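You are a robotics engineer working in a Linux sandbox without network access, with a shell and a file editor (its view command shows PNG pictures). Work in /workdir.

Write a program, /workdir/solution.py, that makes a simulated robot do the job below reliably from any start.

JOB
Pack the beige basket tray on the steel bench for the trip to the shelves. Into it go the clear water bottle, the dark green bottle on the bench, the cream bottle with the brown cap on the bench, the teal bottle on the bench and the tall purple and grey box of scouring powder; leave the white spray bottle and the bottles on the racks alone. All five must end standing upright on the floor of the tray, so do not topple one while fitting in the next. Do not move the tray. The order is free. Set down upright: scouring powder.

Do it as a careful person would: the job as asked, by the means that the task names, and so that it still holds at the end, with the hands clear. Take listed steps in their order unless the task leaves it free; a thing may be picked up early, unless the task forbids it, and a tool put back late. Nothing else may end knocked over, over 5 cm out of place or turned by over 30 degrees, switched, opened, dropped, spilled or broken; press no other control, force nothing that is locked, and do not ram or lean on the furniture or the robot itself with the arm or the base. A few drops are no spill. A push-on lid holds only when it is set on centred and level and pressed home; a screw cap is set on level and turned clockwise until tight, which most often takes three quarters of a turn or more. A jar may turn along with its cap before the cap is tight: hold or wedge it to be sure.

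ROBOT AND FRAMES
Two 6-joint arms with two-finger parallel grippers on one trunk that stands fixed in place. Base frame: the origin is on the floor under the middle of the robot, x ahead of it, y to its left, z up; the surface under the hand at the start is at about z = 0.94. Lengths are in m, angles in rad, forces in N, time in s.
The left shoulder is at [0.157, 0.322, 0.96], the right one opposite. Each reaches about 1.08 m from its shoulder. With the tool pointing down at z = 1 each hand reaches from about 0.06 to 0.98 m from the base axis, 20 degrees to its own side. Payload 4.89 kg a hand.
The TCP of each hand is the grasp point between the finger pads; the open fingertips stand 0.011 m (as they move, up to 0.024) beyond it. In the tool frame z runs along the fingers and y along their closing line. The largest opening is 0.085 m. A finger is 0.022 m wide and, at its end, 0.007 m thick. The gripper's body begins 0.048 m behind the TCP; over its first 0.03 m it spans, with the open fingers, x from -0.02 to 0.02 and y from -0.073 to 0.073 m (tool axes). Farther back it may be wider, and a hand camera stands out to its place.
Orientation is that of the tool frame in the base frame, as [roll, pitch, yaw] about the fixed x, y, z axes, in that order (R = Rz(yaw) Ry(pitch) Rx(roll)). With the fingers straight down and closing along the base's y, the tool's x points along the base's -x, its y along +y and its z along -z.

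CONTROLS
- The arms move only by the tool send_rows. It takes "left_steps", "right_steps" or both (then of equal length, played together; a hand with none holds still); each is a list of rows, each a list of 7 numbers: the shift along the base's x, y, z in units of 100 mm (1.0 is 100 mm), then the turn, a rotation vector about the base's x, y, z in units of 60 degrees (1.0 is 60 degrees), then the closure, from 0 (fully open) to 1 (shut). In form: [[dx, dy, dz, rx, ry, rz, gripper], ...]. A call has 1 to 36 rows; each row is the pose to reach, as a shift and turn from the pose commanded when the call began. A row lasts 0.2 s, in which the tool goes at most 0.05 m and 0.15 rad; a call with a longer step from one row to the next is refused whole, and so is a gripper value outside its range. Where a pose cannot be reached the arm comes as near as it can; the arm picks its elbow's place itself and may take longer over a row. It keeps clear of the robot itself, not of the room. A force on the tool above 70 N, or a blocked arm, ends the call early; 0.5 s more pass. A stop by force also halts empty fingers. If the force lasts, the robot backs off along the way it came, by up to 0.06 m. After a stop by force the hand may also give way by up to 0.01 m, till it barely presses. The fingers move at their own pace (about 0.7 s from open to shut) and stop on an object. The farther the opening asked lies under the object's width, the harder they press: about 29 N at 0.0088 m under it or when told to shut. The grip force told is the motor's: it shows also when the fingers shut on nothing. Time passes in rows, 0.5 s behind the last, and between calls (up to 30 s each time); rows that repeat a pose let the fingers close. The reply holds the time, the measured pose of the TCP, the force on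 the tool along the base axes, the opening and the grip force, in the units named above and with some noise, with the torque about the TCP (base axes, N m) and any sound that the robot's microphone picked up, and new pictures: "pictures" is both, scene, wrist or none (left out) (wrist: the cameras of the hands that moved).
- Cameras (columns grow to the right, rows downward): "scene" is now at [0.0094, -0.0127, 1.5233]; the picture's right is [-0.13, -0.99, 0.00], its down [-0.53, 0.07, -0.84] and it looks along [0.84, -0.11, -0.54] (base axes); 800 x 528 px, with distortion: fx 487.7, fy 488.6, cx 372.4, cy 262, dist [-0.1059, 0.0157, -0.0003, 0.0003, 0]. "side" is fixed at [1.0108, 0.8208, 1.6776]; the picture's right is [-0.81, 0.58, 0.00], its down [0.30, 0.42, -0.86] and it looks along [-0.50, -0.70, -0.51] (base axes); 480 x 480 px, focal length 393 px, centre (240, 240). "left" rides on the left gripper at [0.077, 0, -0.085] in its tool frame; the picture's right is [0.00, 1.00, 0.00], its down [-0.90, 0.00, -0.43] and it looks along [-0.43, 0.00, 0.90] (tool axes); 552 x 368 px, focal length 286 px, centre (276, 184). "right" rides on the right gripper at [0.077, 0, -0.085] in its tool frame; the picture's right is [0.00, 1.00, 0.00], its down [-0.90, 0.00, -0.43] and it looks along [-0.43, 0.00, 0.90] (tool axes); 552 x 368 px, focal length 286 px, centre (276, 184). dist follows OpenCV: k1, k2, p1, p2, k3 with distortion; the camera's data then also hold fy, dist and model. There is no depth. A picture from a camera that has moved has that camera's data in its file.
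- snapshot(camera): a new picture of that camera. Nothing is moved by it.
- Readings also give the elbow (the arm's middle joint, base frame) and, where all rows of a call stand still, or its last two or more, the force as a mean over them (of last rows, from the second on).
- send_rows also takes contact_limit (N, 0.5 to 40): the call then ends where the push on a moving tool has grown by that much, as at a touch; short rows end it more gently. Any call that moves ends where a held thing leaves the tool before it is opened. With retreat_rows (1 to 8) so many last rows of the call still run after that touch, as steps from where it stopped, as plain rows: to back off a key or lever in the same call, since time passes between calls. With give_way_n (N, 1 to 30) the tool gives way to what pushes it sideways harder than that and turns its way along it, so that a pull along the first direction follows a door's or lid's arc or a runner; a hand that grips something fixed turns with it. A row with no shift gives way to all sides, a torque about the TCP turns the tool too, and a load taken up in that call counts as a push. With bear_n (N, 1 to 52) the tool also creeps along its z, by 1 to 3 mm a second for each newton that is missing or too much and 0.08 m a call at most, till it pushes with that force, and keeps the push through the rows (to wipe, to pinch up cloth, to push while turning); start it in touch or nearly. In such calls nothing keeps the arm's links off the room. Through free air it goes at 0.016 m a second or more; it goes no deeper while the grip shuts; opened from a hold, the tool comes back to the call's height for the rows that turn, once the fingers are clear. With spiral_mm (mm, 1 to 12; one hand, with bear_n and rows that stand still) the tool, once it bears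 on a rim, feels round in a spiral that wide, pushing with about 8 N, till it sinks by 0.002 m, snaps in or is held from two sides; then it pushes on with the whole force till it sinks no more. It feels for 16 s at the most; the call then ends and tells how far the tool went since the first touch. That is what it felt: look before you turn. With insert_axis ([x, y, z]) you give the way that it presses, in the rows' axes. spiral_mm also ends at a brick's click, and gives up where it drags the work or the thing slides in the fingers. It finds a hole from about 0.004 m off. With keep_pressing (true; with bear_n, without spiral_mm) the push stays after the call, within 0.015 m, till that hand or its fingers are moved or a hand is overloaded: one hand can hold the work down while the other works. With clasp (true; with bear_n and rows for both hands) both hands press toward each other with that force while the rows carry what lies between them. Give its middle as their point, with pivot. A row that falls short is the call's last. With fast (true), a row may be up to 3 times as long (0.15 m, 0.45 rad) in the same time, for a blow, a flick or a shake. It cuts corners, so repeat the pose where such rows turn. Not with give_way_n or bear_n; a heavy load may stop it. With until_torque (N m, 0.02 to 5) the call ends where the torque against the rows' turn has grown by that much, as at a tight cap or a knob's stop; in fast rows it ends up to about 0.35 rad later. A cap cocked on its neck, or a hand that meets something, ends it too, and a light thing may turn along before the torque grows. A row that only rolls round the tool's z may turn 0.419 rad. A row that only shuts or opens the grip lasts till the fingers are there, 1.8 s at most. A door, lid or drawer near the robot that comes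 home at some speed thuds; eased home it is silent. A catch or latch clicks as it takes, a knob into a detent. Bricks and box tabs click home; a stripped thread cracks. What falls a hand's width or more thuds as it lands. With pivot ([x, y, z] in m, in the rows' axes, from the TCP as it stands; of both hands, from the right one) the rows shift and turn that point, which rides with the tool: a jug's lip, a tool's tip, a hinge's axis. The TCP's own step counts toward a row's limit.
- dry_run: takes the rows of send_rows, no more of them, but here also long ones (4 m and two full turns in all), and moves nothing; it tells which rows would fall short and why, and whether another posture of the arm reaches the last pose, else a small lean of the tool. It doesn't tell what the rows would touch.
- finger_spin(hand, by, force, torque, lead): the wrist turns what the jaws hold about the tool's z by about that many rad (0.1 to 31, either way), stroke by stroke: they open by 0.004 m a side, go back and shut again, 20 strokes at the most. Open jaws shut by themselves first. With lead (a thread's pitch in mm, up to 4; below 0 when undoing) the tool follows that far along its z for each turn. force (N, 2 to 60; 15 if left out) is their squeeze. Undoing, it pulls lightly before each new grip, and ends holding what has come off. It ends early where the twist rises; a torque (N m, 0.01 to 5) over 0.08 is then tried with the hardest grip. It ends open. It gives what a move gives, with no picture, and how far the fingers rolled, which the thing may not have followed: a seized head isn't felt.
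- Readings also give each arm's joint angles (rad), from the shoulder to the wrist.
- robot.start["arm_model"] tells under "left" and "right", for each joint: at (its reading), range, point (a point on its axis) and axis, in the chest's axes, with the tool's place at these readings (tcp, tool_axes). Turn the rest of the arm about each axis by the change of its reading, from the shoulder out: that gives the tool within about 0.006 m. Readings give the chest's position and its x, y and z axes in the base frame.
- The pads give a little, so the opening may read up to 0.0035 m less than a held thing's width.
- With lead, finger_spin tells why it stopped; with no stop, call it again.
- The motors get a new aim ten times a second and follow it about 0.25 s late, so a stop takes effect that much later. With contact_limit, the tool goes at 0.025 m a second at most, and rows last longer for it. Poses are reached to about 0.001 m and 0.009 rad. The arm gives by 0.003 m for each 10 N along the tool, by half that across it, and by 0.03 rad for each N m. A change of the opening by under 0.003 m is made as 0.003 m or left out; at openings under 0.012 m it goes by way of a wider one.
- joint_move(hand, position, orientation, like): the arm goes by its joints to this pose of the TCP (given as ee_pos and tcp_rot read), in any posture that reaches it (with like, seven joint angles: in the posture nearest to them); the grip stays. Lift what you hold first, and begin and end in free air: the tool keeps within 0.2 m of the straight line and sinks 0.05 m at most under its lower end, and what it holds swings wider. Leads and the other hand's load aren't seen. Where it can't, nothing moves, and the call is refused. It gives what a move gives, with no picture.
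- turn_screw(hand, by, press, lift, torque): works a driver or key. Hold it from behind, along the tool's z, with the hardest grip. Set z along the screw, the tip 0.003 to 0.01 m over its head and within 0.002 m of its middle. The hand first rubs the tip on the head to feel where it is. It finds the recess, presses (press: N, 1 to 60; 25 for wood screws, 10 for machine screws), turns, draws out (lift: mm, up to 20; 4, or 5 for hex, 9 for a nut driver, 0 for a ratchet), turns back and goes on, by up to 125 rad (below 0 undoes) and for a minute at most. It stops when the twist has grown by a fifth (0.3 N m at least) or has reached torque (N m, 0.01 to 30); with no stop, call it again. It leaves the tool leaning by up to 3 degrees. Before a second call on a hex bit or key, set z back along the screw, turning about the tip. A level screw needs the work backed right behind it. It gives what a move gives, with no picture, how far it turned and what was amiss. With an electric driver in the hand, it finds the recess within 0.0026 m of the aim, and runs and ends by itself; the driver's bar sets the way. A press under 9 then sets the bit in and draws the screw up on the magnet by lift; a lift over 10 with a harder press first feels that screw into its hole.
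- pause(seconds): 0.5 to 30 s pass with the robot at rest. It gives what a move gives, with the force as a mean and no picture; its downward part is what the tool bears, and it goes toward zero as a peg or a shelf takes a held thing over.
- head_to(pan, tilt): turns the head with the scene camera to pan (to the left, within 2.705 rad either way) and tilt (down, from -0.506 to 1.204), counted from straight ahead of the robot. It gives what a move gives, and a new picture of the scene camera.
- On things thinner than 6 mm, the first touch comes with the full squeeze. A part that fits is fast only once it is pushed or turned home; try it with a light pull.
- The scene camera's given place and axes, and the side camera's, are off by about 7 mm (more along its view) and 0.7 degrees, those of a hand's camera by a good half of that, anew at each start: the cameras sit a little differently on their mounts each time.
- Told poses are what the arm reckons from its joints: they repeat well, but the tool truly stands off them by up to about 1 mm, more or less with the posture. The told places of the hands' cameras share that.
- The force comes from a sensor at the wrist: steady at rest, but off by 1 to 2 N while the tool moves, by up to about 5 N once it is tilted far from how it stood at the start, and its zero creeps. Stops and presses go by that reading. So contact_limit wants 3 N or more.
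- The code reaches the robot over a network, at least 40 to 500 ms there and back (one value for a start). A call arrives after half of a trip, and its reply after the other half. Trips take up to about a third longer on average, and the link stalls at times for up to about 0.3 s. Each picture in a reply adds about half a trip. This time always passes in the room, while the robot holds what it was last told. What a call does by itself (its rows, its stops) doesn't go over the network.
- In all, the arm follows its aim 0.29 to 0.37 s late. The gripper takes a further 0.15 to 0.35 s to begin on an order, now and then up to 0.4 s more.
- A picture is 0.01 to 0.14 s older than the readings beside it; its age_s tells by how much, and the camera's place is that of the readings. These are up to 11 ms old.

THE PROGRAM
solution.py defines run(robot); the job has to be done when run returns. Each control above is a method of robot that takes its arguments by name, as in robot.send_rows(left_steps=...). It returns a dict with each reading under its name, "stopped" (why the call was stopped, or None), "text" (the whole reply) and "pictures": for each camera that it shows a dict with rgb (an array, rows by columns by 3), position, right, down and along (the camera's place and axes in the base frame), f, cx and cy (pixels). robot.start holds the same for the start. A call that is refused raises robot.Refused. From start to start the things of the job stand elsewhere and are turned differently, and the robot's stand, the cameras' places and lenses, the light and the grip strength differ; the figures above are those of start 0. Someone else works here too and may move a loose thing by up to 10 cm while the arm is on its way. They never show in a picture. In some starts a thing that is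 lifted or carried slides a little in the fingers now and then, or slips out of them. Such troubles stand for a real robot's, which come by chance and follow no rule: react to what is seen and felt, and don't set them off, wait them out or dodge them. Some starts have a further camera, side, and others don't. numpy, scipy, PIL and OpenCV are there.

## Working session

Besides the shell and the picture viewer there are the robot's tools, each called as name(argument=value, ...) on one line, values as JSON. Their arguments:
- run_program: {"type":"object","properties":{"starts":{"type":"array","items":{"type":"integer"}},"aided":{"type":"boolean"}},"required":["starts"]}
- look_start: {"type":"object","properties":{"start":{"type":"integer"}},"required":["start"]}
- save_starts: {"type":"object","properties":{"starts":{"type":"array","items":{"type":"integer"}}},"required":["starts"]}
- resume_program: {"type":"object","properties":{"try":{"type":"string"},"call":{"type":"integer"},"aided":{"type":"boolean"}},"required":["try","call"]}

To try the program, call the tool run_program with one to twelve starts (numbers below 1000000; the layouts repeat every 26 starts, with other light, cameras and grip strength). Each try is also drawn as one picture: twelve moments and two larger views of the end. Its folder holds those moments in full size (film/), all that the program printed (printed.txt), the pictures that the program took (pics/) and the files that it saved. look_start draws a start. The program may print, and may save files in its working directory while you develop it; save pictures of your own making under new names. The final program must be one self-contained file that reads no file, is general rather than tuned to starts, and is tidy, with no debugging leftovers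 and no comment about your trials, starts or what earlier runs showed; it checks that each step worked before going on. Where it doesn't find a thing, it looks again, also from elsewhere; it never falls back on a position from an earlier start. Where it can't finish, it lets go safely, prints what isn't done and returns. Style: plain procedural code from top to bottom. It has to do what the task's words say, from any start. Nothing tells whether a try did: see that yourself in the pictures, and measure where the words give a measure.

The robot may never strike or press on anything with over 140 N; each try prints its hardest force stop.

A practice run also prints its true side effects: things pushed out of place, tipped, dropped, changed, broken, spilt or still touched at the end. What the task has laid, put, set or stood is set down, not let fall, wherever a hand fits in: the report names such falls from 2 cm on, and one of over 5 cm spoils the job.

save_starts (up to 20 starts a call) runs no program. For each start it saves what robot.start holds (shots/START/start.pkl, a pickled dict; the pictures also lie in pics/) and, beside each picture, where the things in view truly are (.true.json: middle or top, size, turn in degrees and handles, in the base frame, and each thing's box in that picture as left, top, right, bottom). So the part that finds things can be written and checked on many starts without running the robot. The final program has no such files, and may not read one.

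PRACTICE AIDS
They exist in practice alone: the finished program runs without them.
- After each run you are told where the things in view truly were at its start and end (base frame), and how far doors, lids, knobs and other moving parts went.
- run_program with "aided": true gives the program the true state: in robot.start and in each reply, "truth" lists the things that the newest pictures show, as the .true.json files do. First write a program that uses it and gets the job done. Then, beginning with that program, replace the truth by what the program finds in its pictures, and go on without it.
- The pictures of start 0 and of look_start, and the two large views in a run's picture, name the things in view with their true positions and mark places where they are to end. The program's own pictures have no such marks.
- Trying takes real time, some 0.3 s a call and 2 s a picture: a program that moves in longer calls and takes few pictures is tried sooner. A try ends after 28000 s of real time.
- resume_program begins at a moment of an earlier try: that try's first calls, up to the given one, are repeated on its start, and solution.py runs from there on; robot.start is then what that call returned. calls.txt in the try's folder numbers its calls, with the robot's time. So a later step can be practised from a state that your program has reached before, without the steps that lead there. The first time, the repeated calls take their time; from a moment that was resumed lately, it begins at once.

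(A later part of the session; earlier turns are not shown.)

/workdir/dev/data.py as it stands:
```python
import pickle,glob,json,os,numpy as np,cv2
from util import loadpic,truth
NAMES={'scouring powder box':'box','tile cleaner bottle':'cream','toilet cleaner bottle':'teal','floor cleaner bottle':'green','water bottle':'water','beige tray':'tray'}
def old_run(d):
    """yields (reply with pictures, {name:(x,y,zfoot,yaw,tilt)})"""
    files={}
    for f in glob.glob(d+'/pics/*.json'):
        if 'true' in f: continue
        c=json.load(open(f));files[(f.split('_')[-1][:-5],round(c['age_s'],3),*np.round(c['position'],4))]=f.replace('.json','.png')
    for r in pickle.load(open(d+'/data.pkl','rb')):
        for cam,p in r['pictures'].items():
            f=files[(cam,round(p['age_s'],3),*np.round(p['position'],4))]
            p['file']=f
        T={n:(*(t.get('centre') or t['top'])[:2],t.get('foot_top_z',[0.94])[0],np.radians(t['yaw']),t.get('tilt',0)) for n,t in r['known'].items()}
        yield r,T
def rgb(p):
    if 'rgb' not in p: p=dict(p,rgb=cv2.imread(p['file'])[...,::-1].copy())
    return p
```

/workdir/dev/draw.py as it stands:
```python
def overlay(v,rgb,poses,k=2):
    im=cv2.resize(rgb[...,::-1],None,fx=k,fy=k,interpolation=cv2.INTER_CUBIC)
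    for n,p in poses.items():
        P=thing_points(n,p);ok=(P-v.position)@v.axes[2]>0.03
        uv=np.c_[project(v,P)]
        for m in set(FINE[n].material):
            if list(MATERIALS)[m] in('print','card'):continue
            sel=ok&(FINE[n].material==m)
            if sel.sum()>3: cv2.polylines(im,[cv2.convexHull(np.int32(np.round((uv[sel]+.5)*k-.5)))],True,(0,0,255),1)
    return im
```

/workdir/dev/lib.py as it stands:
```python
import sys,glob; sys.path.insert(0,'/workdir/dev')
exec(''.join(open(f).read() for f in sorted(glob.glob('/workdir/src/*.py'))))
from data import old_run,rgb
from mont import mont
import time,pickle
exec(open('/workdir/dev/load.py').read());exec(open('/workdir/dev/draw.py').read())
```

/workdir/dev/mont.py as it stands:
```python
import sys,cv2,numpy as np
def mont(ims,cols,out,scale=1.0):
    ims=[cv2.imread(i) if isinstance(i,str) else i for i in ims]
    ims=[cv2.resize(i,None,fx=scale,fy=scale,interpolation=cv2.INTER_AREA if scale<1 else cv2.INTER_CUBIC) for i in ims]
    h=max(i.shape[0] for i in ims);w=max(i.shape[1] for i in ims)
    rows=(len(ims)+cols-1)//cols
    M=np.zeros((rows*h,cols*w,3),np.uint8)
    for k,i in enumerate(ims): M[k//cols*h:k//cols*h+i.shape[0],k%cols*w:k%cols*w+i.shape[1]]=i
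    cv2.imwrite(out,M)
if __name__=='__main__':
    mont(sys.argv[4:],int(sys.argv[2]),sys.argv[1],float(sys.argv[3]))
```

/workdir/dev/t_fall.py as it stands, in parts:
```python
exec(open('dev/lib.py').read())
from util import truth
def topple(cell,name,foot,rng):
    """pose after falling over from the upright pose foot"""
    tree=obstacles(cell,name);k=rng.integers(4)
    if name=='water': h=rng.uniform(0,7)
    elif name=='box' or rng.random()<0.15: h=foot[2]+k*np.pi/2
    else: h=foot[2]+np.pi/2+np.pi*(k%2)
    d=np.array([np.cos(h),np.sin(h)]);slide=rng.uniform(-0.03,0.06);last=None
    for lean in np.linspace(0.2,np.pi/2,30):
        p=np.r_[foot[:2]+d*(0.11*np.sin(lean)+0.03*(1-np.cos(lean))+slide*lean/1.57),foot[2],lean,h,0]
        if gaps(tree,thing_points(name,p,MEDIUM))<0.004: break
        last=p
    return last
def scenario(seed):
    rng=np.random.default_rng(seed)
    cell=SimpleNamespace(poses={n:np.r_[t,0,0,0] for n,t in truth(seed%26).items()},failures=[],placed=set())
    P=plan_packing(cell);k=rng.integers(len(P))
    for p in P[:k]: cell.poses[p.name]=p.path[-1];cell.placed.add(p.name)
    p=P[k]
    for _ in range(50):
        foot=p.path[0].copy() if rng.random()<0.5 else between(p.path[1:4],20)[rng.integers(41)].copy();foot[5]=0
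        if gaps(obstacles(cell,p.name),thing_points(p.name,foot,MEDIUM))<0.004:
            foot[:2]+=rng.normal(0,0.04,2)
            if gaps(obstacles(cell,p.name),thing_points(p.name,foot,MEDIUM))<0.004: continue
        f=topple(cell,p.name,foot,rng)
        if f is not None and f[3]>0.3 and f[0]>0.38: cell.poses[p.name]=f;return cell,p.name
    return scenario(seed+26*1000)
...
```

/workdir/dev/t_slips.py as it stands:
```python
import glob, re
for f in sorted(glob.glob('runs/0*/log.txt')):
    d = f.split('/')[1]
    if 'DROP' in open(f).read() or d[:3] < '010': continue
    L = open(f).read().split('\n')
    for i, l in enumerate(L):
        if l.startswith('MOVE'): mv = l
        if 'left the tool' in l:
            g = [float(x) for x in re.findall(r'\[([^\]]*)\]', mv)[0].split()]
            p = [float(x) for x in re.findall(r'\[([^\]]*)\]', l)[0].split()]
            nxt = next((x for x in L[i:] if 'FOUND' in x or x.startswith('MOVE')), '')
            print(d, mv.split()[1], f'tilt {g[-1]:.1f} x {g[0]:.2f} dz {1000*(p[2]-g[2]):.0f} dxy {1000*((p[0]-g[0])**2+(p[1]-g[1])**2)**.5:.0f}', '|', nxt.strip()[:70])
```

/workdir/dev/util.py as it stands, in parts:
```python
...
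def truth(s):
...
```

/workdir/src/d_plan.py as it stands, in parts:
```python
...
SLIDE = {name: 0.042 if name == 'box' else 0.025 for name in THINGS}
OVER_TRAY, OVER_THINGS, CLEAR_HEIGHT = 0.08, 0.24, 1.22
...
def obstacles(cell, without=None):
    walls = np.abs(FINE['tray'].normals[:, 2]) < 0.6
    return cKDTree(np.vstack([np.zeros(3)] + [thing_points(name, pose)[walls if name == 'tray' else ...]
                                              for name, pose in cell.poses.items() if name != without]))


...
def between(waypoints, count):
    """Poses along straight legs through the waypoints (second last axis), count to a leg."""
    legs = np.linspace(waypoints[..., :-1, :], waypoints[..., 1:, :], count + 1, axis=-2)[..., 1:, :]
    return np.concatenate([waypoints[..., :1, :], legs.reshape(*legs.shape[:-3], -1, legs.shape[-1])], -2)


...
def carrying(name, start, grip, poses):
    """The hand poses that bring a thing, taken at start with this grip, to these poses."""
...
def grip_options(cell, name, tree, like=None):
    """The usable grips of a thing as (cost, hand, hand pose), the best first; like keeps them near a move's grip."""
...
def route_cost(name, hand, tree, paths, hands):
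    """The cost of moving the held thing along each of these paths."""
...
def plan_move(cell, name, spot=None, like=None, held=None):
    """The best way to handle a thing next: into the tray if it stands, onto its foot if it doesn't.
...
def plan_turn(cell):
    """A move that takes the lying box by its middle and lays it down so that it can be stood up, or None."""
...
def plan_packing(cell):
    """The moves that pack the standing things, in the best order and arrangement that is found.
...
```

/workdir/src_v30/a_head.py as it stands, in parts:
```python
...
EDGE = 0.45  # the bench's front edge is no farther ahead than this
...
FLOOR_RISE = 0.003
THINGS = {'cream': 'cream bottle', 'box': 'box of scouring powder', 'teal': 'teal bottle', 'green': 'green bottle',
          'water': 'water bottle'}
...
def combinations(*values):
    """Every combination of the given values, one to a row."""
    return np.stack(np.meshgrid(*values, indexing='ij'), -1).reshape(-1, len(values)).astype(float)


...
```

```bash
cd /workdir; cat src/c_see.py
```

```text
# ---------------------------------------------------------------- seeing

GOOD_MATCH = 0.3


def to_pixels(view, points):
    """Columns and rows of points given in the camera's axes."""
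    depth = np.maximum(points[..., 2], 0.01)
    x, y = points[..., 0] / depth, points[..., 1] / depth
    square = np.minimum(x * x + y * y, 2)
    gain = 1 + square * (view.dist[0] + square * view.dist[1])
    return view.cx + view.fx * gain * x, view.cy + view.fy * gain * y


def project(view, points):
    return to_pixels(view, (points - view.position) @ view.axes.T)


def sample(image, columns, rows):
    return cv2.remap(image, np.float32(np.atleast_2d(columns)), np.float32(np.atleast_2d(rows)), cv2.INTER_LINEAR)


def shifted(view, error):
    """The view with its camera shifted and turned, in its own axes."""
    return SimpleNamespace(**{**vars(view), 'position': view.position + error[:3] @ view.axes,
                              'axes': Rotation.from_rotvec(error[3:]).as_matrix().T @ view.axes})


def climb(score, start, spread, rounds=9, count=80):
    """The best parameters near start, by sampling around the best so far, and their score."""
    free = np.asarray(spread) > 0
    best = np.array(start, float)
    middle, cover = best[free], np.diag(np.asarray(spread)[free] ** 2)
    for _ in range(rounds):
        tries = np.tile(best, (count, 1))
        tries[1, free] = middle
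        tries[2:, free] = middle + RANDOM.standard_normal((count - 2, free.sum())) @ np.linalg.cholesky(cover).T
        scores = score(tries)
        order = np.argsort(-scores)
        best, leaders = tries[order[0]], tries[order[:count // 7]][:, free]
        cover = 0.15 * cover + 0.85 * (leaders - middle).T @ (leaders - middle) / len(leaders)
        middle = leaders.mean(0)
    return best, scores.max()


def raw_view(picture):
    logs = np.log(cv2.GaussianBlur(np.float32(picture['rgb']), (0, 0), 0.6) + 10)
    red, green, blue = logs.transpose(2, 0, 1)
    return SimpleNamespace(
        position=np.array(picture['position']), axes=np.array([picture[k] for k in ('right', 'down', 'along')]),
        fx=picture['f'], fy=picture.get('fy', picture['f']), cx=picture['cx'], cy=picture['cy'],
        dist=[float(k) for k in picture.get('dist', (0, 0))], size=red.shape,
        colours=np.stack([red - blue, (red + blue) / 2 - green, logs.mean(-1)], -1))


def bench_colour(view):
    """The commonest colour where the bench is."""
    spots = combinations(np.arange(0.4, 1.0, 0.01), np.arange(-0.6, 0.6, 0.01), BENCH)
    colours = sample(view.colours, *project(view, spots))[0]
    colours = colours[colours[:, 2] > 3.7]
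    middle = np.median(colours[colours[:, 0] < np.percentile(colours[:, 0], 70)], axis=0)
    return np.median(colours[(np.abs(colours - middle) < (0.15, 0.06, 0.4)).all(1)], axis=0)


def mount_error(hand, replies):
    """How far a hand's camera sits off its told place, from the outlines of the two dark, open pads."""
    corners = np.array([(-0.011, -0.0265), (-0.011, 0.011), (0.011, 0.011), (0.011, -0.0265)])
    edge = np.vstack([np.linspace(a, b, 32)[4:-4] for a, b in zip(corners, corners[1:])])
    normals = np.repeat([(-1, 0), (0, 1), (1, 0)], 24, axis=0)
    pads = np.array([[np.insert(edge + normals * step, 1, side * OPEN / 2, axis=1) for side in (-1, 1)]
                     for step in (0.0012, -0.0012)]).reshape(-1, 3)
    seen = []
    for reply in replies:
        view = raw_view(reply['pictures'][hand])
        points = Rotation.from_euler('xyz', reply[hand + '_tcp_rot']).apply(pads) + reply[hand + '_ee_pos']
        seen.append((view, view.colours[..., 2].copy(), (points - view.position) @ view.axes.T))

    def score(shifts):
        outside, inside = np.split(np.array([sample(lightness, *to_pixels(view, points - shifts[:, None]))
                                             for view, lightness, points in seen]), 2, axis=2)
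        return np.tanh((outside - inside) * 1.2).mean((0, 2))

    shifts = combinations(*[np.arange(-15, 16) * 0.001] * 3)
    scores = np.concatenate([score(part) for part in np.array_split(shifts, 60)])
    peaks = [climb(score, shifts[k], [0.0006] * 3) for k in np.argsort(-scores)[:15]]
    return np.r_[max(peaks, key=lambda peak: peak[1])[0], 0, 0, 0]


def paint(image, view, points, value):
    """Fills the outline of these points in an image."""
    points = points[(points - view.position) @ view.axes[2] > 0.02]
    if len(points):
        cv2.fillConvexPoly(image, cv2.convexHull(np.int32(np.round(np.c_[project(view, points)]))), float(value))


def open_depths(view, camera, reply):
    """How far each pixel sees: far, or nothing where the robot's own arms and fingers cover it."""
    depths = np.full(view.size, 9, np.float32)
    depths[0] = depths[-1] = 0
    for hand in SIDE:
        pose, opening = measured_pose(reply, hand), reply[hand + '_width']
        if hand == camera:
            tip, half = fingertip(opening), opening / 2
            pad = np.vstack([combinations((-0.011, 0.011), (half, half + 0.009), tip),
                             combinations((-0.012, 0.014), (half, half + 0.024), tip - 0.045)])
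            link = combinations((-0.018, 0.018), (half - 0.003, half + 0.03, 0.09), (tip - 0.047, -0.065))
            for part in (pad, link, pad * (1, -1, 1), link * (1, -1, 1)):
                paint(depths, view, part @ tool_axes(pose).T + pose[:3], 0)
            continue
        centres, radii = robot_balls(hand, pose, opening)
        centres = (centres - view.position) @ view.axes.T
        for column, row, depth, radius in zip(*to_pixels(view, centres), centres[:, 2], radii):
            if depth > radius:
                cv2.circle(depths, (int(column), int(row)), int(1.25 * view.fx * (radius + 0.003) / depth), 0, -1)
    return depths


def evidence_maps(view, bench):
    """For each material a map of how much each pixel speaks for it, all in one tall image."""
    odds = []
    for mean, spread in COLOURS.values():
        scaled = cv2.transform(view.colours, np.c_[np.eye(3), -(bench + mean)] / np.array(spread)[:, None])
        odds.append((1 + cv2.transform(scaled * scaled, np.ones((1, 3)) / 8)) ** -5.5 / np.prod(spread) ** 0.5)
    odds = np.float32(odds) / (np.float32(odds).sum(0) + 0.002)
    votes = np.float32([[votes.get(colour, -1) for colour in COLOURS] for _, votes in MATERIALS.values()])
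    return cv2.GaussianBlur(np.vstack(np.tensordot(votes + 0.3, odds, 1) - 0.3), (0, 0), 0.7)


def make_views(cell, reply):
    """The reply's pictures, with their cameras' errors taken out, ready for matching."""
    views = []
    for camera, picture in reply['pictures'].items():
        if camera in cell.errors:
            view = shifted(raw_view(picture), cell.errors[camera])
            view.camera, view.depths = camera, open_depths(view, camera, reply)
            view.evidence = evidence_maps(view, cell.bench[camera])
            views.append(view)
    return views


def sights(cell, name, views, slack=0, apart=False):
    """The views, each with its evidence and with how far each pixel sees before it meets another thing.

    With slack, a colour counts that many pixels beyond where it shows. With apart, what shows
    where another thing stands never counts, even in front of it."""
    points = {other: thing_points(other, pose) for other, pose in cell.poses.items() if other != name}
    parts = [(other, points[other][piece]) for other in points for piece in PIECES[other]]
    result = []
    for view in views:
        depths = np.full(view.size, 9, np.float32)
        ranges = [0 if other != 'tray' and (apart or name == 'tray') else (part.mean(0) - view.position) @ view.axes[2]
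                  for other, part in parts]
        for k in np.argsort(ranges)[::-1]:
            paint(depths, view, parts[k][1], ranges[k])
        maps = view.evidence
        if slack:
            maps = cv2.GaussianBlur(cv2.dilate(maps, np.ones((2 * slack + 1,) * 2)), (0, 0), 0.5 + slack / 2)
        result.append((view, maps, cv2.erode(np.minimum(depths, view.depths), np.ones((5, 5)))))
    return result


def match(shape, middles, turns, view, maps, depths):
    """For each placing of a shape and each material: the evidence under it, its pixels, and those in sight."""
    turns = np.float32(view.axes @ turns).transpose(0, 2, 1)
    points = shape.points @ turns + np.float32((middles - view.position) @ view.axes.T)[:, None]
    facing = np.maximum(-np.einsum('kij,kij->ki', shape.normals @ turns, points), 0)
    pixels = facing * shape.area * view.fx ** 2 / np.maximum(points[..., 2], 0.05) ** 3
    columns, rows = to_pixels(view, points)
    in_sight = pixels * (sample(depths, columns, rows) > np.maximum(points[..., 2], 0.02))
    evidence = sample(maps, columns, rows + np.float32(shape.material * view.size[0]))
    return np.array([evidence * in_sight, pixels, in_sight]) @ np.eye(len(MATERIALS), dtype=np.float32)[shape.material]


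def likeness(name, poses, seen, detail=FINE):
    """For each pose: how well it explains the pictures, that as a share of the most possible, its share in sight."""
    frames = thing_frames(name, poses)
    evidence, pixels, in_sight = np.stack([match(detail[name], *frames, *sight) for sight in seen], 1)
    weight = WEIGHTS / np.sqrt(pixels + 40)
    score = (evidence * weight).sum((0, 2))
    share = (in_sight.sum(2) / (pixels.sum(2) + 0.01)).max(0)
    result = np.array([score, score / (1 + (in_sight * weight).sum((0, 2))), share])
    return result if np.ndim(poses) > 1 else result[:, 0]


def fit(name, pose, seen, spread, detail=FINE):
    """The pose near this one whose outline fits the pictures best; spread is in m and rad.

    A fallen box is also tried end for end, as only the widths of its bands tell its top from its foot."""
    def score(poses):
        frames = thing_frames(name, poses)
        return sum(match(detail[name], *frames, *sight)[0] @ WEIGHTS for sight in seen)

    shift, turn = spread
    tip = turn / 3 * (pose[3] > 0)
    spread = [shift, shift, turn * {'tray': 0.15, 'water': 0}.get(name, 1), tip, tip, 0]
    best, best_score = climb(score, pose, spread)
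    if name == 'box' and best[3] > 0.8:
        _, _, yaw, lean, heading, rise = best
        x, y = best[:2] + (0.2 - 2 * MIDDLE) * np.sin(lean) * np.array([np.cos(heading), np.sin(heading)])
        other, other_score = climb(score, (x, y, 2 * heading - yaw, np.pi - lean, heading + np.pi, rise), spread)
        if other_score > 1.02 * best_score:
            return other
    return best


def is_shown(name, pose, seen):
    """Whether the pictures show the thing at this pose, its top included."""
    _, quality, share = likeness(name, pose, seen)
    _, top_qualities, top_shares = np.transpose([likeness(name, pose, [sight], TOPS) for sight in seen])
    top_shown = ((top_qualities + 1) / 2 * top_shares).max()
    log(f'    shown {name} q{quality:.2f}/{share:.2f} top {top_shown:.2f}')  #DBG
    return quality > GOOD_MATCH and share > 0.25 and top_shown > (0.15 if name == 'box' else 0.3)


def search(cell, name, views, fallen, around=None):
    """The likeliest poses of a thing, among the upright or the fallen ones, around a place or anywhere."""
    xs, ys = np.arange(0.3, 1.04 if fallen else 1.16, 0.018), np.arange(-0.8, 0.8, 0.018)
    yaws = {'water': [0], 'box': [0, 0.8], 'tray': np.arange(8) * np.pi / 8}.get(name, np.arange(4) * np.pi / 4)
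    if fallen:
        poses = combinations(xs[::2], ys[::2], [0] if name in ('box', 'water') else [0, np.pi / 2],
                             (0.3, 0.7, 1.15, np.pi / 2, 1.9), np.arange(16) * np.pi / 8, 0)
        poses[:, 2] += poses[:, 4]
    else:
        poses = combinations(xs, ys, yaws, 0, 0, 0)
    if around is not None:
        poses = poses[np.linalg.norm(poses[:, :2] - around[:2], axis=1) < 0.3]
    seen = sights(cell, name, views, slack=2, apart=True)
    parts = np.array_split(poses, len(poses) // 300 + 1)
    scores = np.concatenate([likeness(name, part, seen, COARSE)[0] for part in parts])
    found = []
    for _ in range(min(len(poses), 10 if fallen else 3)):
        pose = poses[scores.argmax()]
        near = np.linalg.norm(poses[:, :2] - pose[:2], axis=1) < 0.06
        scores[near & (np.abs(wrap(poses[:, 4] - pose[4])) < 0.5) & (poses[:, 3] == pose[3])] = -np.inf
        spread = [0.012, 0.012, 0.25, 0.15 * fallen, 0.15 * fallen, 0]
        found.append(climb(lambda tries: likeness(name, tries, seen, COARSE)[0], pose, spread, 6))
    return [pose for pose, _ in sorted(found, key=lambda pair: -pair[1])]


def can_rest(cell, name, pose):
    """Whether a thing could stay as it is: one that leans only a little needs something to lean on."""
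    if pose[3] == 0 or pose[3] > 0.45:
        return True
    return pose[3] > 0.1 and gaps(obstacles(cell, name), thing_points(name, pose)) < 0.008


def locate(cell, name, views, around=None):
    """Where a thing is, standing or fallen, and how well that explains the pictures; None if it isn't seen.

    What looked like it in the same place beside all the known things in the first views is something else."""
    best, best_merit, best_score = None, 0, 0
    seen, seen_first = sights(cell, name, views), sights(cell.first, None, cell.first.views, slack=2, apart=True)
    for fallen in (False,) if name == 'tray' else (False, True):
        to_beat = max(1.3 * best_merit, 8) if fallen else 0
        for pose in search(cell, name, views, fallen, around)[:3]:
            pose = fit(name, pose, seen, (0.005, 0.15), MEDIUM)
            score, quality, _ = likeness(name, pose, seen)
            log('   locate', name, fallen, np.round(pose, 3), f'{score:.0f}')  #DBG
            if score * quality > max(to_beat, best_merit) and is_shown(name, pose, seen) and can_rest(cell, name, pose):
                if name == 'tray' or name not in cell.first.poses or not is_shown(name, pose, seen_first):
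                    best, best_merit, best_score = pose, score * quality, score
    return best, best_score


def update(cell, views, focus=None):
    """Checks each thing against new views and refines the one in focus; tells whether something has changed."""
    changed = False
    names = [name for name in cell.poses if name != cell.held]
    matches = {name: likeness(name, cell.poses[name], sights(cell, name, views)) for name in names}
    log('  look', [v.camera for v in views], ' '.join(f'{n} q{m[1]:.2f}/{m[2]:.2f}' for n, m in matches.items()))  #DBG
    for name in sorted(names, key=lambda name: matches[name][1]):
        pose = cell.poses[name]
        seen = sights(cell, name, views)
        score, quality, share = likeness(name, pose, seen)
        if share < 0.3:
            continue
        near = fit(name, pose, seen, (0.005, 0.12)) if name == focus else fit(name, pose, seen, (0.005, 0), MEDIUM)
        shift = np.linalg.norm(near[:2] - pose[:2])
        is_off = name == focus or shift > 0.012 and likeness(name, near, seen)[0] > 1.15 * score
        if is_off and shift < (0.03 if pose[3] else 0.018) and is_shown(name, near, seen):
            log('   refit' if name == focus else '   NUDGED', name, np.round((near - pose) * 1000))  #DBG
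            cell.poses[name] = near
            changed |= abs(near[4] - pose[4]) > 1
            cell.lost.discard(name)
        elif is_off or quality < GOOD_MATCH:
            found, found_score = locate(cell, name, views, pose)
            if found is not None and found_score > 1.15 * score:
                log('   MOVED', name, np.round(found, 3))  #DBG
                cell.poses[name], changed = found, True
            elif name == focus or quality < 0.15:
                log('   LOST', name)  #DBG
                cell.lost.add(name)
                changed |= name == focus
        else:
            cell.lost.discard(name)
    check(cell)  #DBG
    return changed


def camera_error(camera, values):
    """Six free values as a camera's error; a hand's camera only turns about the pads, which it is set by."""
    if camera == 'scene':
        return values * (0.005, 0.005, 0.009, 0.01, 0.01, 0.01)
    turn = values[3:] * 0.006
    return np.r_[np.cross((0, 0.035, 0.105), turn), turn]


def calibrate(cell, views):
    """Corrects the cameras and the things' places so that all the views agree."""
    cameras, names, marks = list(cell.errors), list(cell.poses), []
    for view in views:
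        for name, pose in cell.poses.items():
            seen = sights(cell, name, [view])
            if likeness(name, pose, seen)[2] > 0.6:
                own = fit(name, pose, seen, (0.007, 0), MEDIUM)
                if likeness(name, own, seen)[1] > GOOD_MATCH:
                    height = {'water': 0.2, 'tray': 0.04}.get(name, 0.14) + BENCH
                    marks.append((view, names.index(name), height, np.ravel(project(view, np.r_[own[:2], height]))))
    places = np.array([cell.poses[name][:2] for name in names])

    def misfit(values):
        errors = dict(zip(cameras, map(camera_error, cameras, values[:18].reshape(3, 6))))
        moved = places + values[18:].reshape(-1, 2) * 0.03
        return np.concatenate([np.ravel(project(shifted(view, errors[view.camera]), np.r_[moved[k], height])) - pixel
                               for view, k, height, pixel in marks] + [0.6 * values])

    values = least_squares(misfit, np.zeros(18 + places.size), loss='soft_l1', f_scale=0.7).x
    for camera, part in zip(cameras, values[:18].reshape(3, 6)):
        cell.errors[camera] = cell.errors[camera] + camera_error(camera, part)
        for view in views:
            if view.camera == camera:
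                vars(view).update(vars(shifted(view, camera_error(camera, part))))
    for name, step in zip(names, values[18:].reshape(-1, 2)):
        cell.poses[name][:2] += step * 0.03
```

```bash
cd /workdir; ls runs/030_start257/pics | head -40; cat dev/load.py; cat dev/util.py; cat > dev/t_257.py <<'E'
exec(open('dev/lib.py').read())
poses={'tray':np.r_[0.541,0.106,1.0,0,0,0]}
for h in np.arange(-1.0,0.3,0.15):
    cell=SimpleNamespace(poses={**poses,'cream':np.r_[0.984,-0.268,h+np.pi/2,np.pi/2,h,0]},failures=[],placed=set())
    o=grip_options(cell,'cream',obstacles(cell,'cream'))
    print(round(h,2),len(o),plan_move(cell,'cream').cost)
for x in np.arange(0.98,0.8,-0.02):
    h=-0.5
    cell=SimpleNamespace(poses={**poses,'cream':np.r_[x,-0.268,h+np.pi/2,np.pi/2,h,0]},failures=[],placed=set())
    o=grip_options(cell,'cream',obstacles(cell,'cream'))
    print('x',round(x,2),len(o),plan_move(cell,'cream').cost)
E
python3 dev/t_257.py
```

```text
000_left.json
000_left.png
000_right.json
000_right.png
000_scene.json
000_scene.png
000_side.json
000_side.png
004_scene.json
004_scene.png
005_scene.json
005_scene.png
006_left.json
006_left.png
007_right.json
007_right.png
010_right.json
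010_right.png
011_scene.json
011_scene.png
015_right.json
015_right.png
022_scene.json
022_scene.png
023_left.json
023_left.png
024_right.json
024_right.png
027_left.json
027_left.png
028_scene.json
028_scene.png
033_left.json
033_left.png
039_scene.json
039_scene.png
040_left.json
040_left.png
041_right.json
041_right.png
import pickle,glob,json
def fake_reply():
    r={}
    for h in SIDE:
        p=park_pose(h);r[h+'_ee_pos']=p[:3];r[h+'_tcp_rot']=Rotation.from_matrix(tool_axes(p)).as_euler('xyz');r[h+'_width']=0.085
    return r
def moments(d):
    """yields (cell, reply-with-pictures, truth) at each check"""
    files={}
    for f in sorted(glob.glob(d+'/pics/*.json')):
        if 'true' in f: continue
        c=json.load(open(f));files.setdefault((f.split('_')[-1][:-5],round(c['age_s'],3),*np.round(c['position'],4)),[]).append(f.replace('.json','.png'))
    pics={};state=None;first=None
    for r in pickle.load(open(d+'/data.pkl','rb')):
        if 'cell' in r:
            cell=SimpleNamespace(**r['cell']);cell.failures=[];cell.lost=set();cell.placed=set();cell.dropped=set()
            cell.reply=state or fake_reply()
            if pics: last=pics
            reply={**cell.reply,'pictures':{c:rgb(p) for c,p in last.items()}}
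            if first is None: first=SimpleNamespace(poses=dict(cell.poses),views=make_views(cell,reply))
            cell.first=first
            yield cell,reply,r['known'];pics={}
        else:
            if r.get('state'): state=r['state'];pics={} if r.get('first') else pics
            for cam,p in r['pictures'].items():
                p['file']=files[(cam,round(p['age_s'],3),*np.round(p['position'],4))].pop(0);pics[cam]=p
def true_pose(n,t):
    c=(t.get('centre') or t['top']);return np.array([c[0],c[1],np.radians(t['yaw']),0,0,0])
import json,cv2,numpy as np,glob,os
def loadpic(f):
    c=json.load(open(f.replace('.png','.json')))
    c={k:(np.array(v) if isinstance(v,list) else v) for k,v in c.items()}
    c['rgb']=cv2.imread(f)[...,::-1].copy()
    return c
def proj(c,P):
    d=np.asarray(P)-c['position']; z=d@c['along']; x=d@c['right']/z; y=d@c['down']/z
    if 'dist' in c:
        k1,k2,p1,p2,k3=c['dist']; r=x*x+y*y; g=1+k1*r+k2*r*r+k3*r**3
        x,y=x*g+2*p1*x*y+p2*(r+2*x*x),y*g+p1*(r+2*y*y)+2*p2*x*y
    return np.stack([c['cx']+c['f']*x,c['cy']+c.get('fy',c['f'])*y],-1)
def truth(s):
    T={}
    for k in (s%26,s%26+26):
        for f in glob.glob(f'/workdir/shots/{k}/pics/*.true.json'):
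            for t in json.load(open(f))['things']:
                n={'scouring powder box':'box','tile cleaner bottle':'cream','toilet cleaner bottle':'teal','floor cleaner bottle':'green','water bottle':'water','basket tray':'tray','beige tray':'tray'}.get(t['name'])
                if n: T[n]=np.array([*(t.get('centre') or t['top'])[:2],np.radians(t['yaw'])])
    return T
-1.0 0 inf
-0.85 0 inf
-0.7 0 inf
-0.55 0 inf
-0.4 0 inf
-0.25 0 inf
-0.1 0 inf
0.05 0 inf
0.2 0 inf
x 0.98 0 inf
x 0.96 0 inf
x 0.94 0 inf
x 0.92 2 inf
x 0.9 2 6.63158906184271
x 0.88 4 9.455136668040987
x 0.86 6 5.18593596069662
x 0.84 6 4.449694919420947
x 0.82 8 4.253612113879669
```

```bash
cd /workdir; python3 dev/t_slips.py | cut -c1-150; cat > dev/t_far.py <<'E'
exec(open('dev/lib.py').read())
from util import truth
exec(open('dev/t_fall.py').read().split('def scenario')[0].split('from util import truth')[1].replace('rng.uniform(-0.03,0.06)','rng.uniform(-0.03,0.10)'))
def make(limit,most):
    def lifted(name, hand, tree, start, grip):
        pose = np.r_[start[:5], OVER_TRAY + SLIDE[name]]
        inward = np.clip(np.clip(start[0], EDGE + 0.16, limit) - start[0], -most, most)
        if abs(inward) < 0.02 or start[5] > FLOOR_RISE:
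            return pose
        shares, sways = combinations(np.linspace(0, 1, 5), np.linspace(-0.6, 0.6, 5)).T
        ends = pose + inward * shares[:, None] * np.c_[np.ones_like(sways), sways, np.zeros((len(sways), 4))]
        paths = between(np.stack([np.broadcast_to(start, ends.shape), ends], 1), 10)[:, 2:]
        hands = carrying(name, start, grip, paths)
        paths[..., 5] = np.maximum(paths[..., 5] - SLIDE[name], 0)
        return ends[np.argmin(route_cost(name, hand, tree, paths, hands) - 20 * abs(inward) * shares)]
    return lifted
limit=float(sys.argv[1]);lifted=make(limit,0.13)
from collections import Counter
N=Counter();B=Counter()
for s in range(26):
    cell=SimpleNamespace(poses={n:np.r_[t,0,0,0] for n,t in truth(s).items()},failures=[],placed=set())
    P=plan_packing(cell)
    for p in P:
        if p.path[0,0]>0.74:
            for k in range(4):
                rng=np.random.default_rng([s,k,list(THINGS).index(p.name)])
                foot=p.path[0]+(p.path[1]-p.path[0])*rng.uniform(0.65,1);foot[5]=0
                f=topple(cell,p.name,foot,rng)
                if f is None or f[3]<0.3: continue
                c=SimpleNamespace(poses={**cell.poses,p.name:f},failures=[],placed=set())
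                ok=np.isfinite(plan_move(c,p.name).cost) or (p.name=='box' and abs(f[3]-np.pi/2)<0.15 and plan_turn(c) is not None)
                N[p.name]+=1;B[p.name]+=not ok
                if not ok: print(s,p.name,np.round(p.path[0,:2],2),np.round(p.path[1,:2],2),np.round(f,2),flush=True)
        cell.poses[p.name]=p.path[-1]
print(limit,dict(N),dict(B))
E
(OMP_NUM_THREADS=1 timeout 560 python3 dev/t_far.py 2 > dev/o1.txt 2>&1 & OMP_NUM_THREADS=1 timeout 560 python3 dev/t_far.py 0.76 > dev/o2.txt 2>&1; wait); tail -60 dev/o1.txt; echo; tail -60 dev/o2.txt
```

```text
010_start121 box tilt 0.6 x 0.95 dz 111 dxy 242 | MOVE box left c2.3 [0.799 0.15  1.114 0.035 0.2  ] [ 0.636  0.006 -0.1
015_start141 cream tilt 0.9 x 0.95 dz 50 dxy 4 | FOUND cream [0.954 0.056 1.392 0.    0.    0.   ]
015_start141 box tilt 0.0 x 0.57 dz 104 dxy 72 | FOUND box [0.591 0.372 1.052 0.    0.    0.   ]
018_start202 teal tilt 0.3 x 0.76 dz 99 dxy 2 | FOUND teal [ 0.767 -0.271  2.253  0.     0.     0.   ]
018_start202 green tilt 0.2 x 0.46 dz 91 dxy 0 | MOVE water left c0.8 [0.438 0.378 1.156 0.141 0.3  ] [0.487 0.111 0.82
018_start210 cream tilt 0.6 x 0.87 dz 79 dxy 1 | FOUND cream [ 0.874 -0.16   0.473  0.     0.     0.   ]
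018_start210 box tilt 0.2 x 0.83 dz 106 dxy 58 | FOUND box [0.889 0.407 4.213 1.568 4.209 0.   ]
020_start212 box tilt 0.2 x 0.81 dz 70 dxy 4 | FOUND box [0.807 0.247 0.454 0.    0.    0.   ]
020_start214 box tilt 0.3 x 0.57 dz 105 dxy 167 | FOUND box [0.781 0.279 5.852 1.605 5.901 0.   ]
020_start215 cream tilt 0.7 x 0.89 dz 84 dxy 2 | FOUND cream [0.763 0.094 4.61  1.6   2.768 0.   ]
020_start215 cream tilt 0.3 x 0.68 dz 44 dxy 0 | FOUND cream [0.685 0.19  1.338 0.    0.    0.   ]
020_start215 teal tilt 0.3 x 0.73 dz 56 dxy 3 | FOUND teal [ 0.729 -0.39  -0.367  0.     0.     0.   ]
020_start215 teal tilt 0.3 x 0.73 dz 60 dxy 3 | FOUND teal [ 0.728 -0.392 -0.37   0.     0.     0.   ]
023_start214 box tilt 0.0 x 0.77 dz -9 dxy 85 | MOVE box left c1.1 [ 0.782  0.337  1.038 -0.931  0.   ] [0.797 0.323 0
023_start214 box tilt 0.0 x 0.78 dz 0 dxy 16 | MOVE box left c6.1 [0.787 0.307 0.989 2.272 0.12 ] [0.679 0.434 4.514 
023_start214 box tilt 0.0 x 0.78 dz 0 dxy 30 | MOVE box left c6.1 [0.787 0.307 0.989 2.272 0.12 ] [0.679 0.434 4.514 
023_start214 box tilt 0.1 x 0.79 dz 70 dxy 32 | FOUND box [0.752 0.345 5.396 1.571 5.396 0.   ]
026_start233 box tilt 0.0 x 0.77 dz 69 dxy 6 | FOUND box [0.768 0.315 0.785 0.    0.    0.   ]
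026_start233 box tilt 0.0 x 0.77 dz 69 dxy 5 | FOUND box [0.77  0.312 0.782 0.    0.    0.   ]
026_start233 teal tilt 0.3 x 0.54 dz 63 dxy 2 | FOUND teal [ 0.542 -0.484  2.527  0.     0.     0.   ]
027_start230 cream tilt 0.7 x 0.85 dz 46 dxy 3 | FOUND cream [0.861 0.004 1.743 0.    0.    0.   ]
027_start233 cream tilt 0.9 x 0.93 dz 67 dxy 5 | FOUND cream [0.938 0.036 1.83  0.    0.    0.   ]
13 cream [0.88 0.11] [0.88 0.11] [ 0.99  0.02 -2.25  1.57 -0.68  0.  ]
13 cream [0.88 0.11] [0.88 0.11] [ 1.01  0.01 -2.25  1.57 -0.68  0.  ]
13 cream [0.88 0.11] [0.88 0.11] [ 1.01  0.01 -2.25  1.57 -0.68  0.  ]
13 teal [ 0.86 -0.31] [ 0.86 -0.31] [ 0.9  -0.13 -0.21  1.57  1.36  0.  ]
14 cream [0.93 0.12] [0.93 0.12] [1.06 0.15 0.19 1.57 0.19 0.  ]
14 cream [0.93 0.12] [0.93 0.12] [ 0.96 -0.02  0.19  1.57  4.9   0.  ]
14 cream [0.93 0.12] [0.93 0.12] [ 0.97 -0.08  0.19  1.57  4.9   0.  ]
15 cream [0.85 0.04] [0.85 0.04] [ 0.92  0.14 -0.65  1.57  0.93  0.  ]
15 cream [0.85 0.04] [0.85 0.04] [ 0.71 -0.14 -0.65  1.57  4.07  0.  ]
15 box [0.78 0.41] [0.78 0.41] [0.62 0.45 1.31 1.05 2.88 0.  ]
16 cream [ 0.8  -0.02] [ 0.8  -0.02] [ 0.81 -0.11  0.12  0.72  4.83  0.  ]
16 cream [ 0.8  -0.02] [ 0.8  -0.02] [ 0.81 -0.11  0.12  0.58  4.83  0.  ]
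16 box [0.84 0.43] [0.84 0.43] [ 1.    0.41 -1.71  1.57 -0.14  0.  ]
16 teal [ 0.78 -0.2 ] [ 0.78 -0.2 ] [ 0.9  -0.02 -0.59  1.57  0.98  0.  ]
17 cream [ 0.93 -0.11] [ 0.93 -0.11] [0.88 0.11 0.21 1.57 1.78 0.  ]
17 cream [ 0.93 -0.11] [ 0.93 -0.11] [0.9  0.02 0.21 1.57 1.78 0.  ]
17 box [0.95 0.28] [0.95 0.28] [1.09 0.33 1.87 1.57 6.58 0.  ]
17 box [0.95 0.28] [0.95 0.28] [1.   0.12 1.87 1.57 5.01 0.  ]
17 teal [ 0.91 -0.34] [ 0.91 -0.34] [ 1.07 -0.18  2.39  1.57  7.1   0.  ]
17 teal [ 0.91 -0.34] [ 0.91 -0.34] [ 1.04 -0.2   2.39  1.57  7.1   0.  ]
18 cream [ 0.78 -0.14] [ 0.78 -0.14] [ 0.89 -0.2  -2.09  1.57 -0.52  0.  ]
18 teal [ 0.91 -0.51] [ 0.91 -0.51] [ 0.96 -0.66  0.35  1.57  5.06  0.  ]
18 teal [ 0.91 -0.51] [ 0.91 -0.51] [ 0.96 -0.66  0.35  1.57  5.06  0.  ]
20 cream [ 0.92 -0.06] [ 0.92 -0.06] [0.82 0.02 0.91 0.96 2.48 0.  ]
20 cream [ 0.92 -0.06] [ 0.92 -0.06] [ 1.   -0.12  0.91  1.57  5.62  0.  ]
20 cream [ 0.92 -0.06] [ 0.92 -0.06] [ 1.02 -0.14  0.91  1.57  5.62  0.  ]
20 cream [ 0.92 -0.06] [ 0.92 -0.06] [0.83 0.01 0.91 1.   2.48 0.  ]
20 teal [ 0.77 -0.27] [ 0.77 -0.27] [ 0.91 -0.16 -0.93  1.57  0.65  0.  ]
20 teal [ 0.77 -0.27] [ 0.77 -0.27] [ 0.95 -0.14 -0.93  1.57  0.65  0.  ]
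21 cream [0.9  0.04] [0.9  0.04] [ 0.83 -0.05 -0.63  1.33  4.08  0.  ]
21 cream [0.9  0.04] [0.9  0.04] [ 0.81 -0.08 -0.63  1.24  4.08  0.  ]
21 cream [0.9  0.04] [0.9  0.04] [ 0.81 -0.08 -0.63  1.15  4.08  0.  ]
21 cream [0.9  0.04] [0.9  0.04] [ 1.    0.18 -0.63  1.57  0.94  0.  ]
21 teal [ 0.86 -0.38] [ 0.86 -0.38] [ 0.96 -0.19  2.64  1.57  7.35  0.  ]
21 teal [ 0.86 -0.38] [ 0.86 -0.38] [ 0.93 -0.26  2.64  1.57  7.35  0.  ]
21 teal [ 0.86 -0.38] [ 0.86 -0.38] [ 0.96 -0.2   2.64  1.57  7.35  0.  ]
22 cream [0.95 0.05] [0.95 0.05] [1.15 0.05 3.14 1.57 6.28 0.  ]
22 cream [0.95 0.05] [0.95 0.05] [ 0.95 -0.12  3.14  1.57  4.71  0.  ]
22 cream [0.95 0.05] [0.95 0.05] [0.95 0.18 3.14 0.81 7.85 0.  ]
22 cream [0.95 0.05] [0.95 0.05] [ 0.95 -0.07  3.14  1.57  4.71  0.  ]
22 box [0.88 0.28] [0.88 0.28] [ 0.89  0.16 -1.48  1.57 -1.48  0.  ]
22 box [0.88 0.28] [0.88 0.28] [ 0.89  0.14 -1.48  1.57 -1.48  0.  ]
22 box [0.88 0.28] [0.88 0.28] [ 1.1   0.3  -1.48  1.57  0.09  0.  ]
22 teal [ 0.81 -0.5 ] [ 0.81 -0.5 ] [ 0.76 -0.53 -1.12  0.48  3.6   0.  ]
22 teal [ 0.81 -0.5 ] [ 0.81 -0.5 ] [ 0.76 -0.53 -1.12  0.53  3.6   0.  ]
22 teal [ 0.81 -0.5 ] [ 0.81 -0.5 ] [ 0.92 -0.71 -1.12  1.57 -1.12  0.  ]
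22 teal [ 0.81 -0.5 ] [ 0.81 -0.5 ] [ 0.92 -0.71 -1.12  1.57 -1.12  0.  ]
23 cream [ 0.86 -0.12] [ 0.86 -0.12] [ 0.87  0.01 -0.09  1.57  1.48  0.  ]
23 cream [ 0.86 -0.12] [ 0.86 -0.12] [ 0.88  0.07 -0.09  1.57  1.48  0.  ]
23 box [0.91 0.41] [0.91 0.41] [ 1.07  0.33 -0.47  1.57 -0.47  0.  ]
23 box [0.91 0.41] [0.91 0.41] [ 1.    0.58 -0.47  1.57  1.1   0.  ]
24 cream [0.95 0.  ] [0.95 0.  ] [ 0.92  0.14 -2.97  1.57  1.75  0.  ]
24 cream [0.95 0.  ] [0.95 0.  ] [ 1.16  0.04 -2.97  1.57  0.17  0.  ]
24 cream [0.95 0.  ] [0.95 0.  ] [ 0.97 -0.14 -2.97  1.57 -1.4   0.  ]
24 teal [ 0.89 -0.4 ] [ 0.89 -0.4 ] [ 1.02 -0.47  1.1   1.57  5.81  0.  ]
24 teal [ 0.89 -0.4 ] [ 0.89 -0.4 ] [ 1.05 -0.49  1.1   1.57  5.81  0.  ]
24 teal [ 0.89 -0.4 ] [ 0.89 -0.4 ] [ 1.07 -0.5   1.1   1.57  5.81  0.  ]
25 cream [0.94 0.04] [0.94 0.04] [ 1.14  0.1  -1.26  1.57  0.31  0.  ]
25 cream [0.94 0.04] [0.94 0.04] [ 0.79 -0.01 -1.26  0.91  3.46  0.  ]
2.0 {np.str_('cream'): 101, np.str_('box'): 59, np.str_('teal'): 76} {np.str_('cream'): 72, np.str_('box'): 16, np.str_('teal'): 38}

8 cream [0.88 0.01] [0.76 0.09] [0.95 0.23 2.39 1.57 7.1  0.  ]
9 cream [ 0.87 -0.23] [ 0.84 -0.22] [ 0.89 -0.42 -2.9   1.57 -1.33  0.  ]
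9 cream [ 0.87 -0.23] [ 0.84 -0.22] [ 0.89 -0.4  -2.9   1.57 -1.33  0.  ]
10 cream [0.94 0.03] [0.81 0.11] [0.84 0.14 2.44 0.44 7.16 0.  ]
10 cream [0.94 0.03] [0.81 0.11] [0.78 0.05 2.44 0.44 4.01 0.  ]
10 teal [ 0.9 -0.2] [ 0.77 -0.2 ] [ 1.   -0.19  1.64  1.57  6.35  0.  ]
11 cream [0.96 0.06] [0.86 0.06] [ 0.81  0.08 -1.85  0.86  2.86  0.  ]
11 cream [0.96 0.06] [0.86 0.06] [ 1.07  0.01 -1.85  1.57 -0.28  0.  ]
11 cream [0.96 0.06] [0.86 0.06] [ 1.    0.02 -1.85  1.57 -0.28  0.  ]
11 cream [0.96 0.06] [0.86 0.06] [ 0.82 -0.07 -1.85  1.1  -1.85  0.  ]
11 teal [ 0.84 -0.43] [ 0.76 -0.43] [ 0.9  -0.4  -1.38  1.57  0.19  0.  ]
11 teal [ 0.84 -0.43] [ 0.76 -0.43] [ 0.91 -0.4  -1.38  1.57  0.19  0.  ]
11 teal [ 0.84 -0.43] [ 0.76 -0.43] [ 0.94 -0.39 -1.38  1.57  0.19  0.  ]
12 cream [0.94 0.12] [0.8  0.12] [0.95 0.19 2.15 1.57 6.86 0.  ]
12 cream [0.94 0.12] [0.8  0.12] [0.94 0.21 2.15 1.57 6.86 0.  ]
12 teal [ 0.75 -0.5 ] [ 0.75 -0.5 ] [ 0.97 -0.42  0.35  1.57  0.35  0.  ]
12 teal [ 0.75 -0.5 ] [ 0.75 -0.5 ] [ 0.95 -0.43  0.35  1.57  0.35  0.  ]
13 cream [0.88 0.11] [0.76 0.11] [ 0.7   0.16 -2.25  0.72  2.46  0.  ]
13 cream [0.88 0.11] [0.76 0.11] [ 0.9   0.02 -2.25  1.57 -0.68  0.  ]
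13 cream [0.88 0.11] [0.76 0.11] [ 0.89  0.01 -2.25  1.57 -0.68  0.  ]
13 cream [0.88 0.11] [0.76 0.11] [ 0.89  0.01 -2.25  1.57 -0.68  0.  ]
14 cream [0.93 0.12] [0.8 0.2] [0.96 0.2  0.19 1.57 0.19 0.  ]
14 cream [0.93 0.12] [0.8 0.2] [0.83 0.09 0.19 0.86 4.9  0.  ]
14 cream [0.93 0.12] [0.8 0.2] [0.84 0.08 0.19 0.67 4.9  0.  ]
15 cream [0.85 0.04] [0.76 0.1 ] [ 0.73  0.02 -0.65  0.77  4.07  0.  ]
15 cream [0.85 0.04] [0.76 0.1 ] [ 0.73  0.04 -0.65  0.67  4.07  0.  ]
15 box [0.78 0.41] [0.76 0.41] [0.62 0.45 1.31 1.15 2.88 0.  ]
16 teal [ 0.78 -0.2 ] [ 0.78 -0.2 ] [ 0.9  -0.02 -0.59  1.57  0.98  0.  ]
17 cream [ 0.93 -0.11] [ 0.87 -0.15] [ 0.85 -0.04  0.21  0.91  1.78  0.  ]
17 cream [ 0.93 -0.11] [ 0.87 -0.15] [ 0.85 -0.01  0.21  0.86  1.78  0.  ]
17 cream [ 0.93 -0.11] [ 0.87 -0.15] [ 0.85 -0.04  0.21  1.05  1.78  0.  ]
17 teal [ 0.91 -0.34] [ 0.78 -0.34] [ 0.97 -0.18  2.39  1.57  7.1   0.  ]
17 teal [ 0.91 -0.34] [ 0.78 -0.34] [ 0.92 -0.2   2.39  1.57  7.1   0.  ]
18 cream [ 0.78 -0.14] [ 0.76 -0.14] [ 0.87 -0.2  -2.09  1.57 -0.52  0.  ]
18 teal [ 0.91 -0.51] [ 0.78 -0.48] [ 0.88 -0.63  0.35  1.57  5.06  0.  ]
18 teal [ 0.91 -0.51] [ 0.78 -0.48] [ 0.72 -0.28  0.35  1.57  1.92  0.  ]
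19 cream [ 0.88 -0.13] [ 0.76 -0.21] [ 0.67 -0.34 -0.68  1.38  4.03  0.  ]
19 cream [ 0.88 -0.13] [ 0.76 -0.21] [ 0.71 -0.3  -0.68  1.57  4.03  0.  ]
19 cream [ 0.88 -0.13] [ 0.76 -0.21] [ 0.69 -0.31 -0.68  1.57  4.03  0.  ]
20 cream [ 0.92 -0.06] [ 0.79 -0.13] [ 0.9  -0.19  0.91  1.57  5.62  0.  ]
20 cream [ 0.92 -0.06] [ 0.79 -0.13] [ 0.9  -0.21  0.91  1.57  5.62  0.  ]
20 teal [ 0.77 -0.27] [ 0.77 -0.27] [ 0.91 -0.16 -0.93  1.57  0.65  0.  ]
20 teal [ 0.77 -0.27] [ 0.77 -0.27] [ 0.95 -0.14 -0.93  1.57  0.65  0.  ]
21 cream [0.9  0.04] [0.77 0.08] [ 0.73  0.01 -0.63  0.77  4.08  0.  ]
21 cream [0.9  0.04] [0.77 0.08] [ 0.74 -0.02 -0.63  0.77  4.08  0.  ]
21 cream [0.9  0.04] [0.77 0.08] [ 0.9   0.21 -0.63  1.57  0.94  0.  ]
21 teal [ 0.86 -0.38] [ 0.76 -0.38] [ 0.89 -0.19  2.64  1.57  7.35  0.  ]
22 cream [0.95 0.05] [0.85 0.11] [1.07 0.1  3.14 1.57 6.28 0.  ]
22 cream [0.95 0.05] [0.85 0.11] [ 0.88 -0.08  3.14  1.57  4.71  0.  ]
22 cream [0.95 0.05] [0.85 0.11] [0.86 0.18 3.14 0.44 7.85 0.  ]
22 cream [0.95 0.05] [0.85 0.11] [ 0.88 -0.03  3.14  1.57  4.71  0.  ]
22 box [0.88 0.28] [0.76 0.25] [ 0.81  0.16 -1.48  1.1  -1.48  0.  ]
22 box [0.88 0.28] [0.76 0.25] [ 0.98  0.27 -1.48  1.57  0.09  0.  ]
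22 teal [ 0.81 -0.5 ] [ 0.76 -0.47] [ 0.88 -0.69 -1.12  1.57 -1.12  0.  ]
24 cream [0.95 0.  ] [0.82 0.08] [ 1.06  0.09 -2.97  1.57  0.17  0.  ]
24 cream [0.95 0.  ] [0.82 0.08] [ 0.86 -0.07 -2.97  1.57 -1.4   0.  ]
24 teal [ 0.89 -0.4 ] [ 0.76 -0.4 ] [ 0.93 -0.49  1.1   1.57  5.81  0.  ]
24 teal [ 0.89 -0.4 ] [ 0.76 -0.4 ] [ 0.95 -0.5   1.1   1.57  5.81  0.  ]
25 cream [0.94 0.04] [0.81 0.08] [ 1.05  0.13 -1.26  1.57  0.31  0.  ]
0.76 {np.str_('cream'): 101, np.str_('box'): 59, np.str_('teal'): 74} {np.str_('cream'): 60, np.str_('box'): 5, np.str_('teal'): 27}
```

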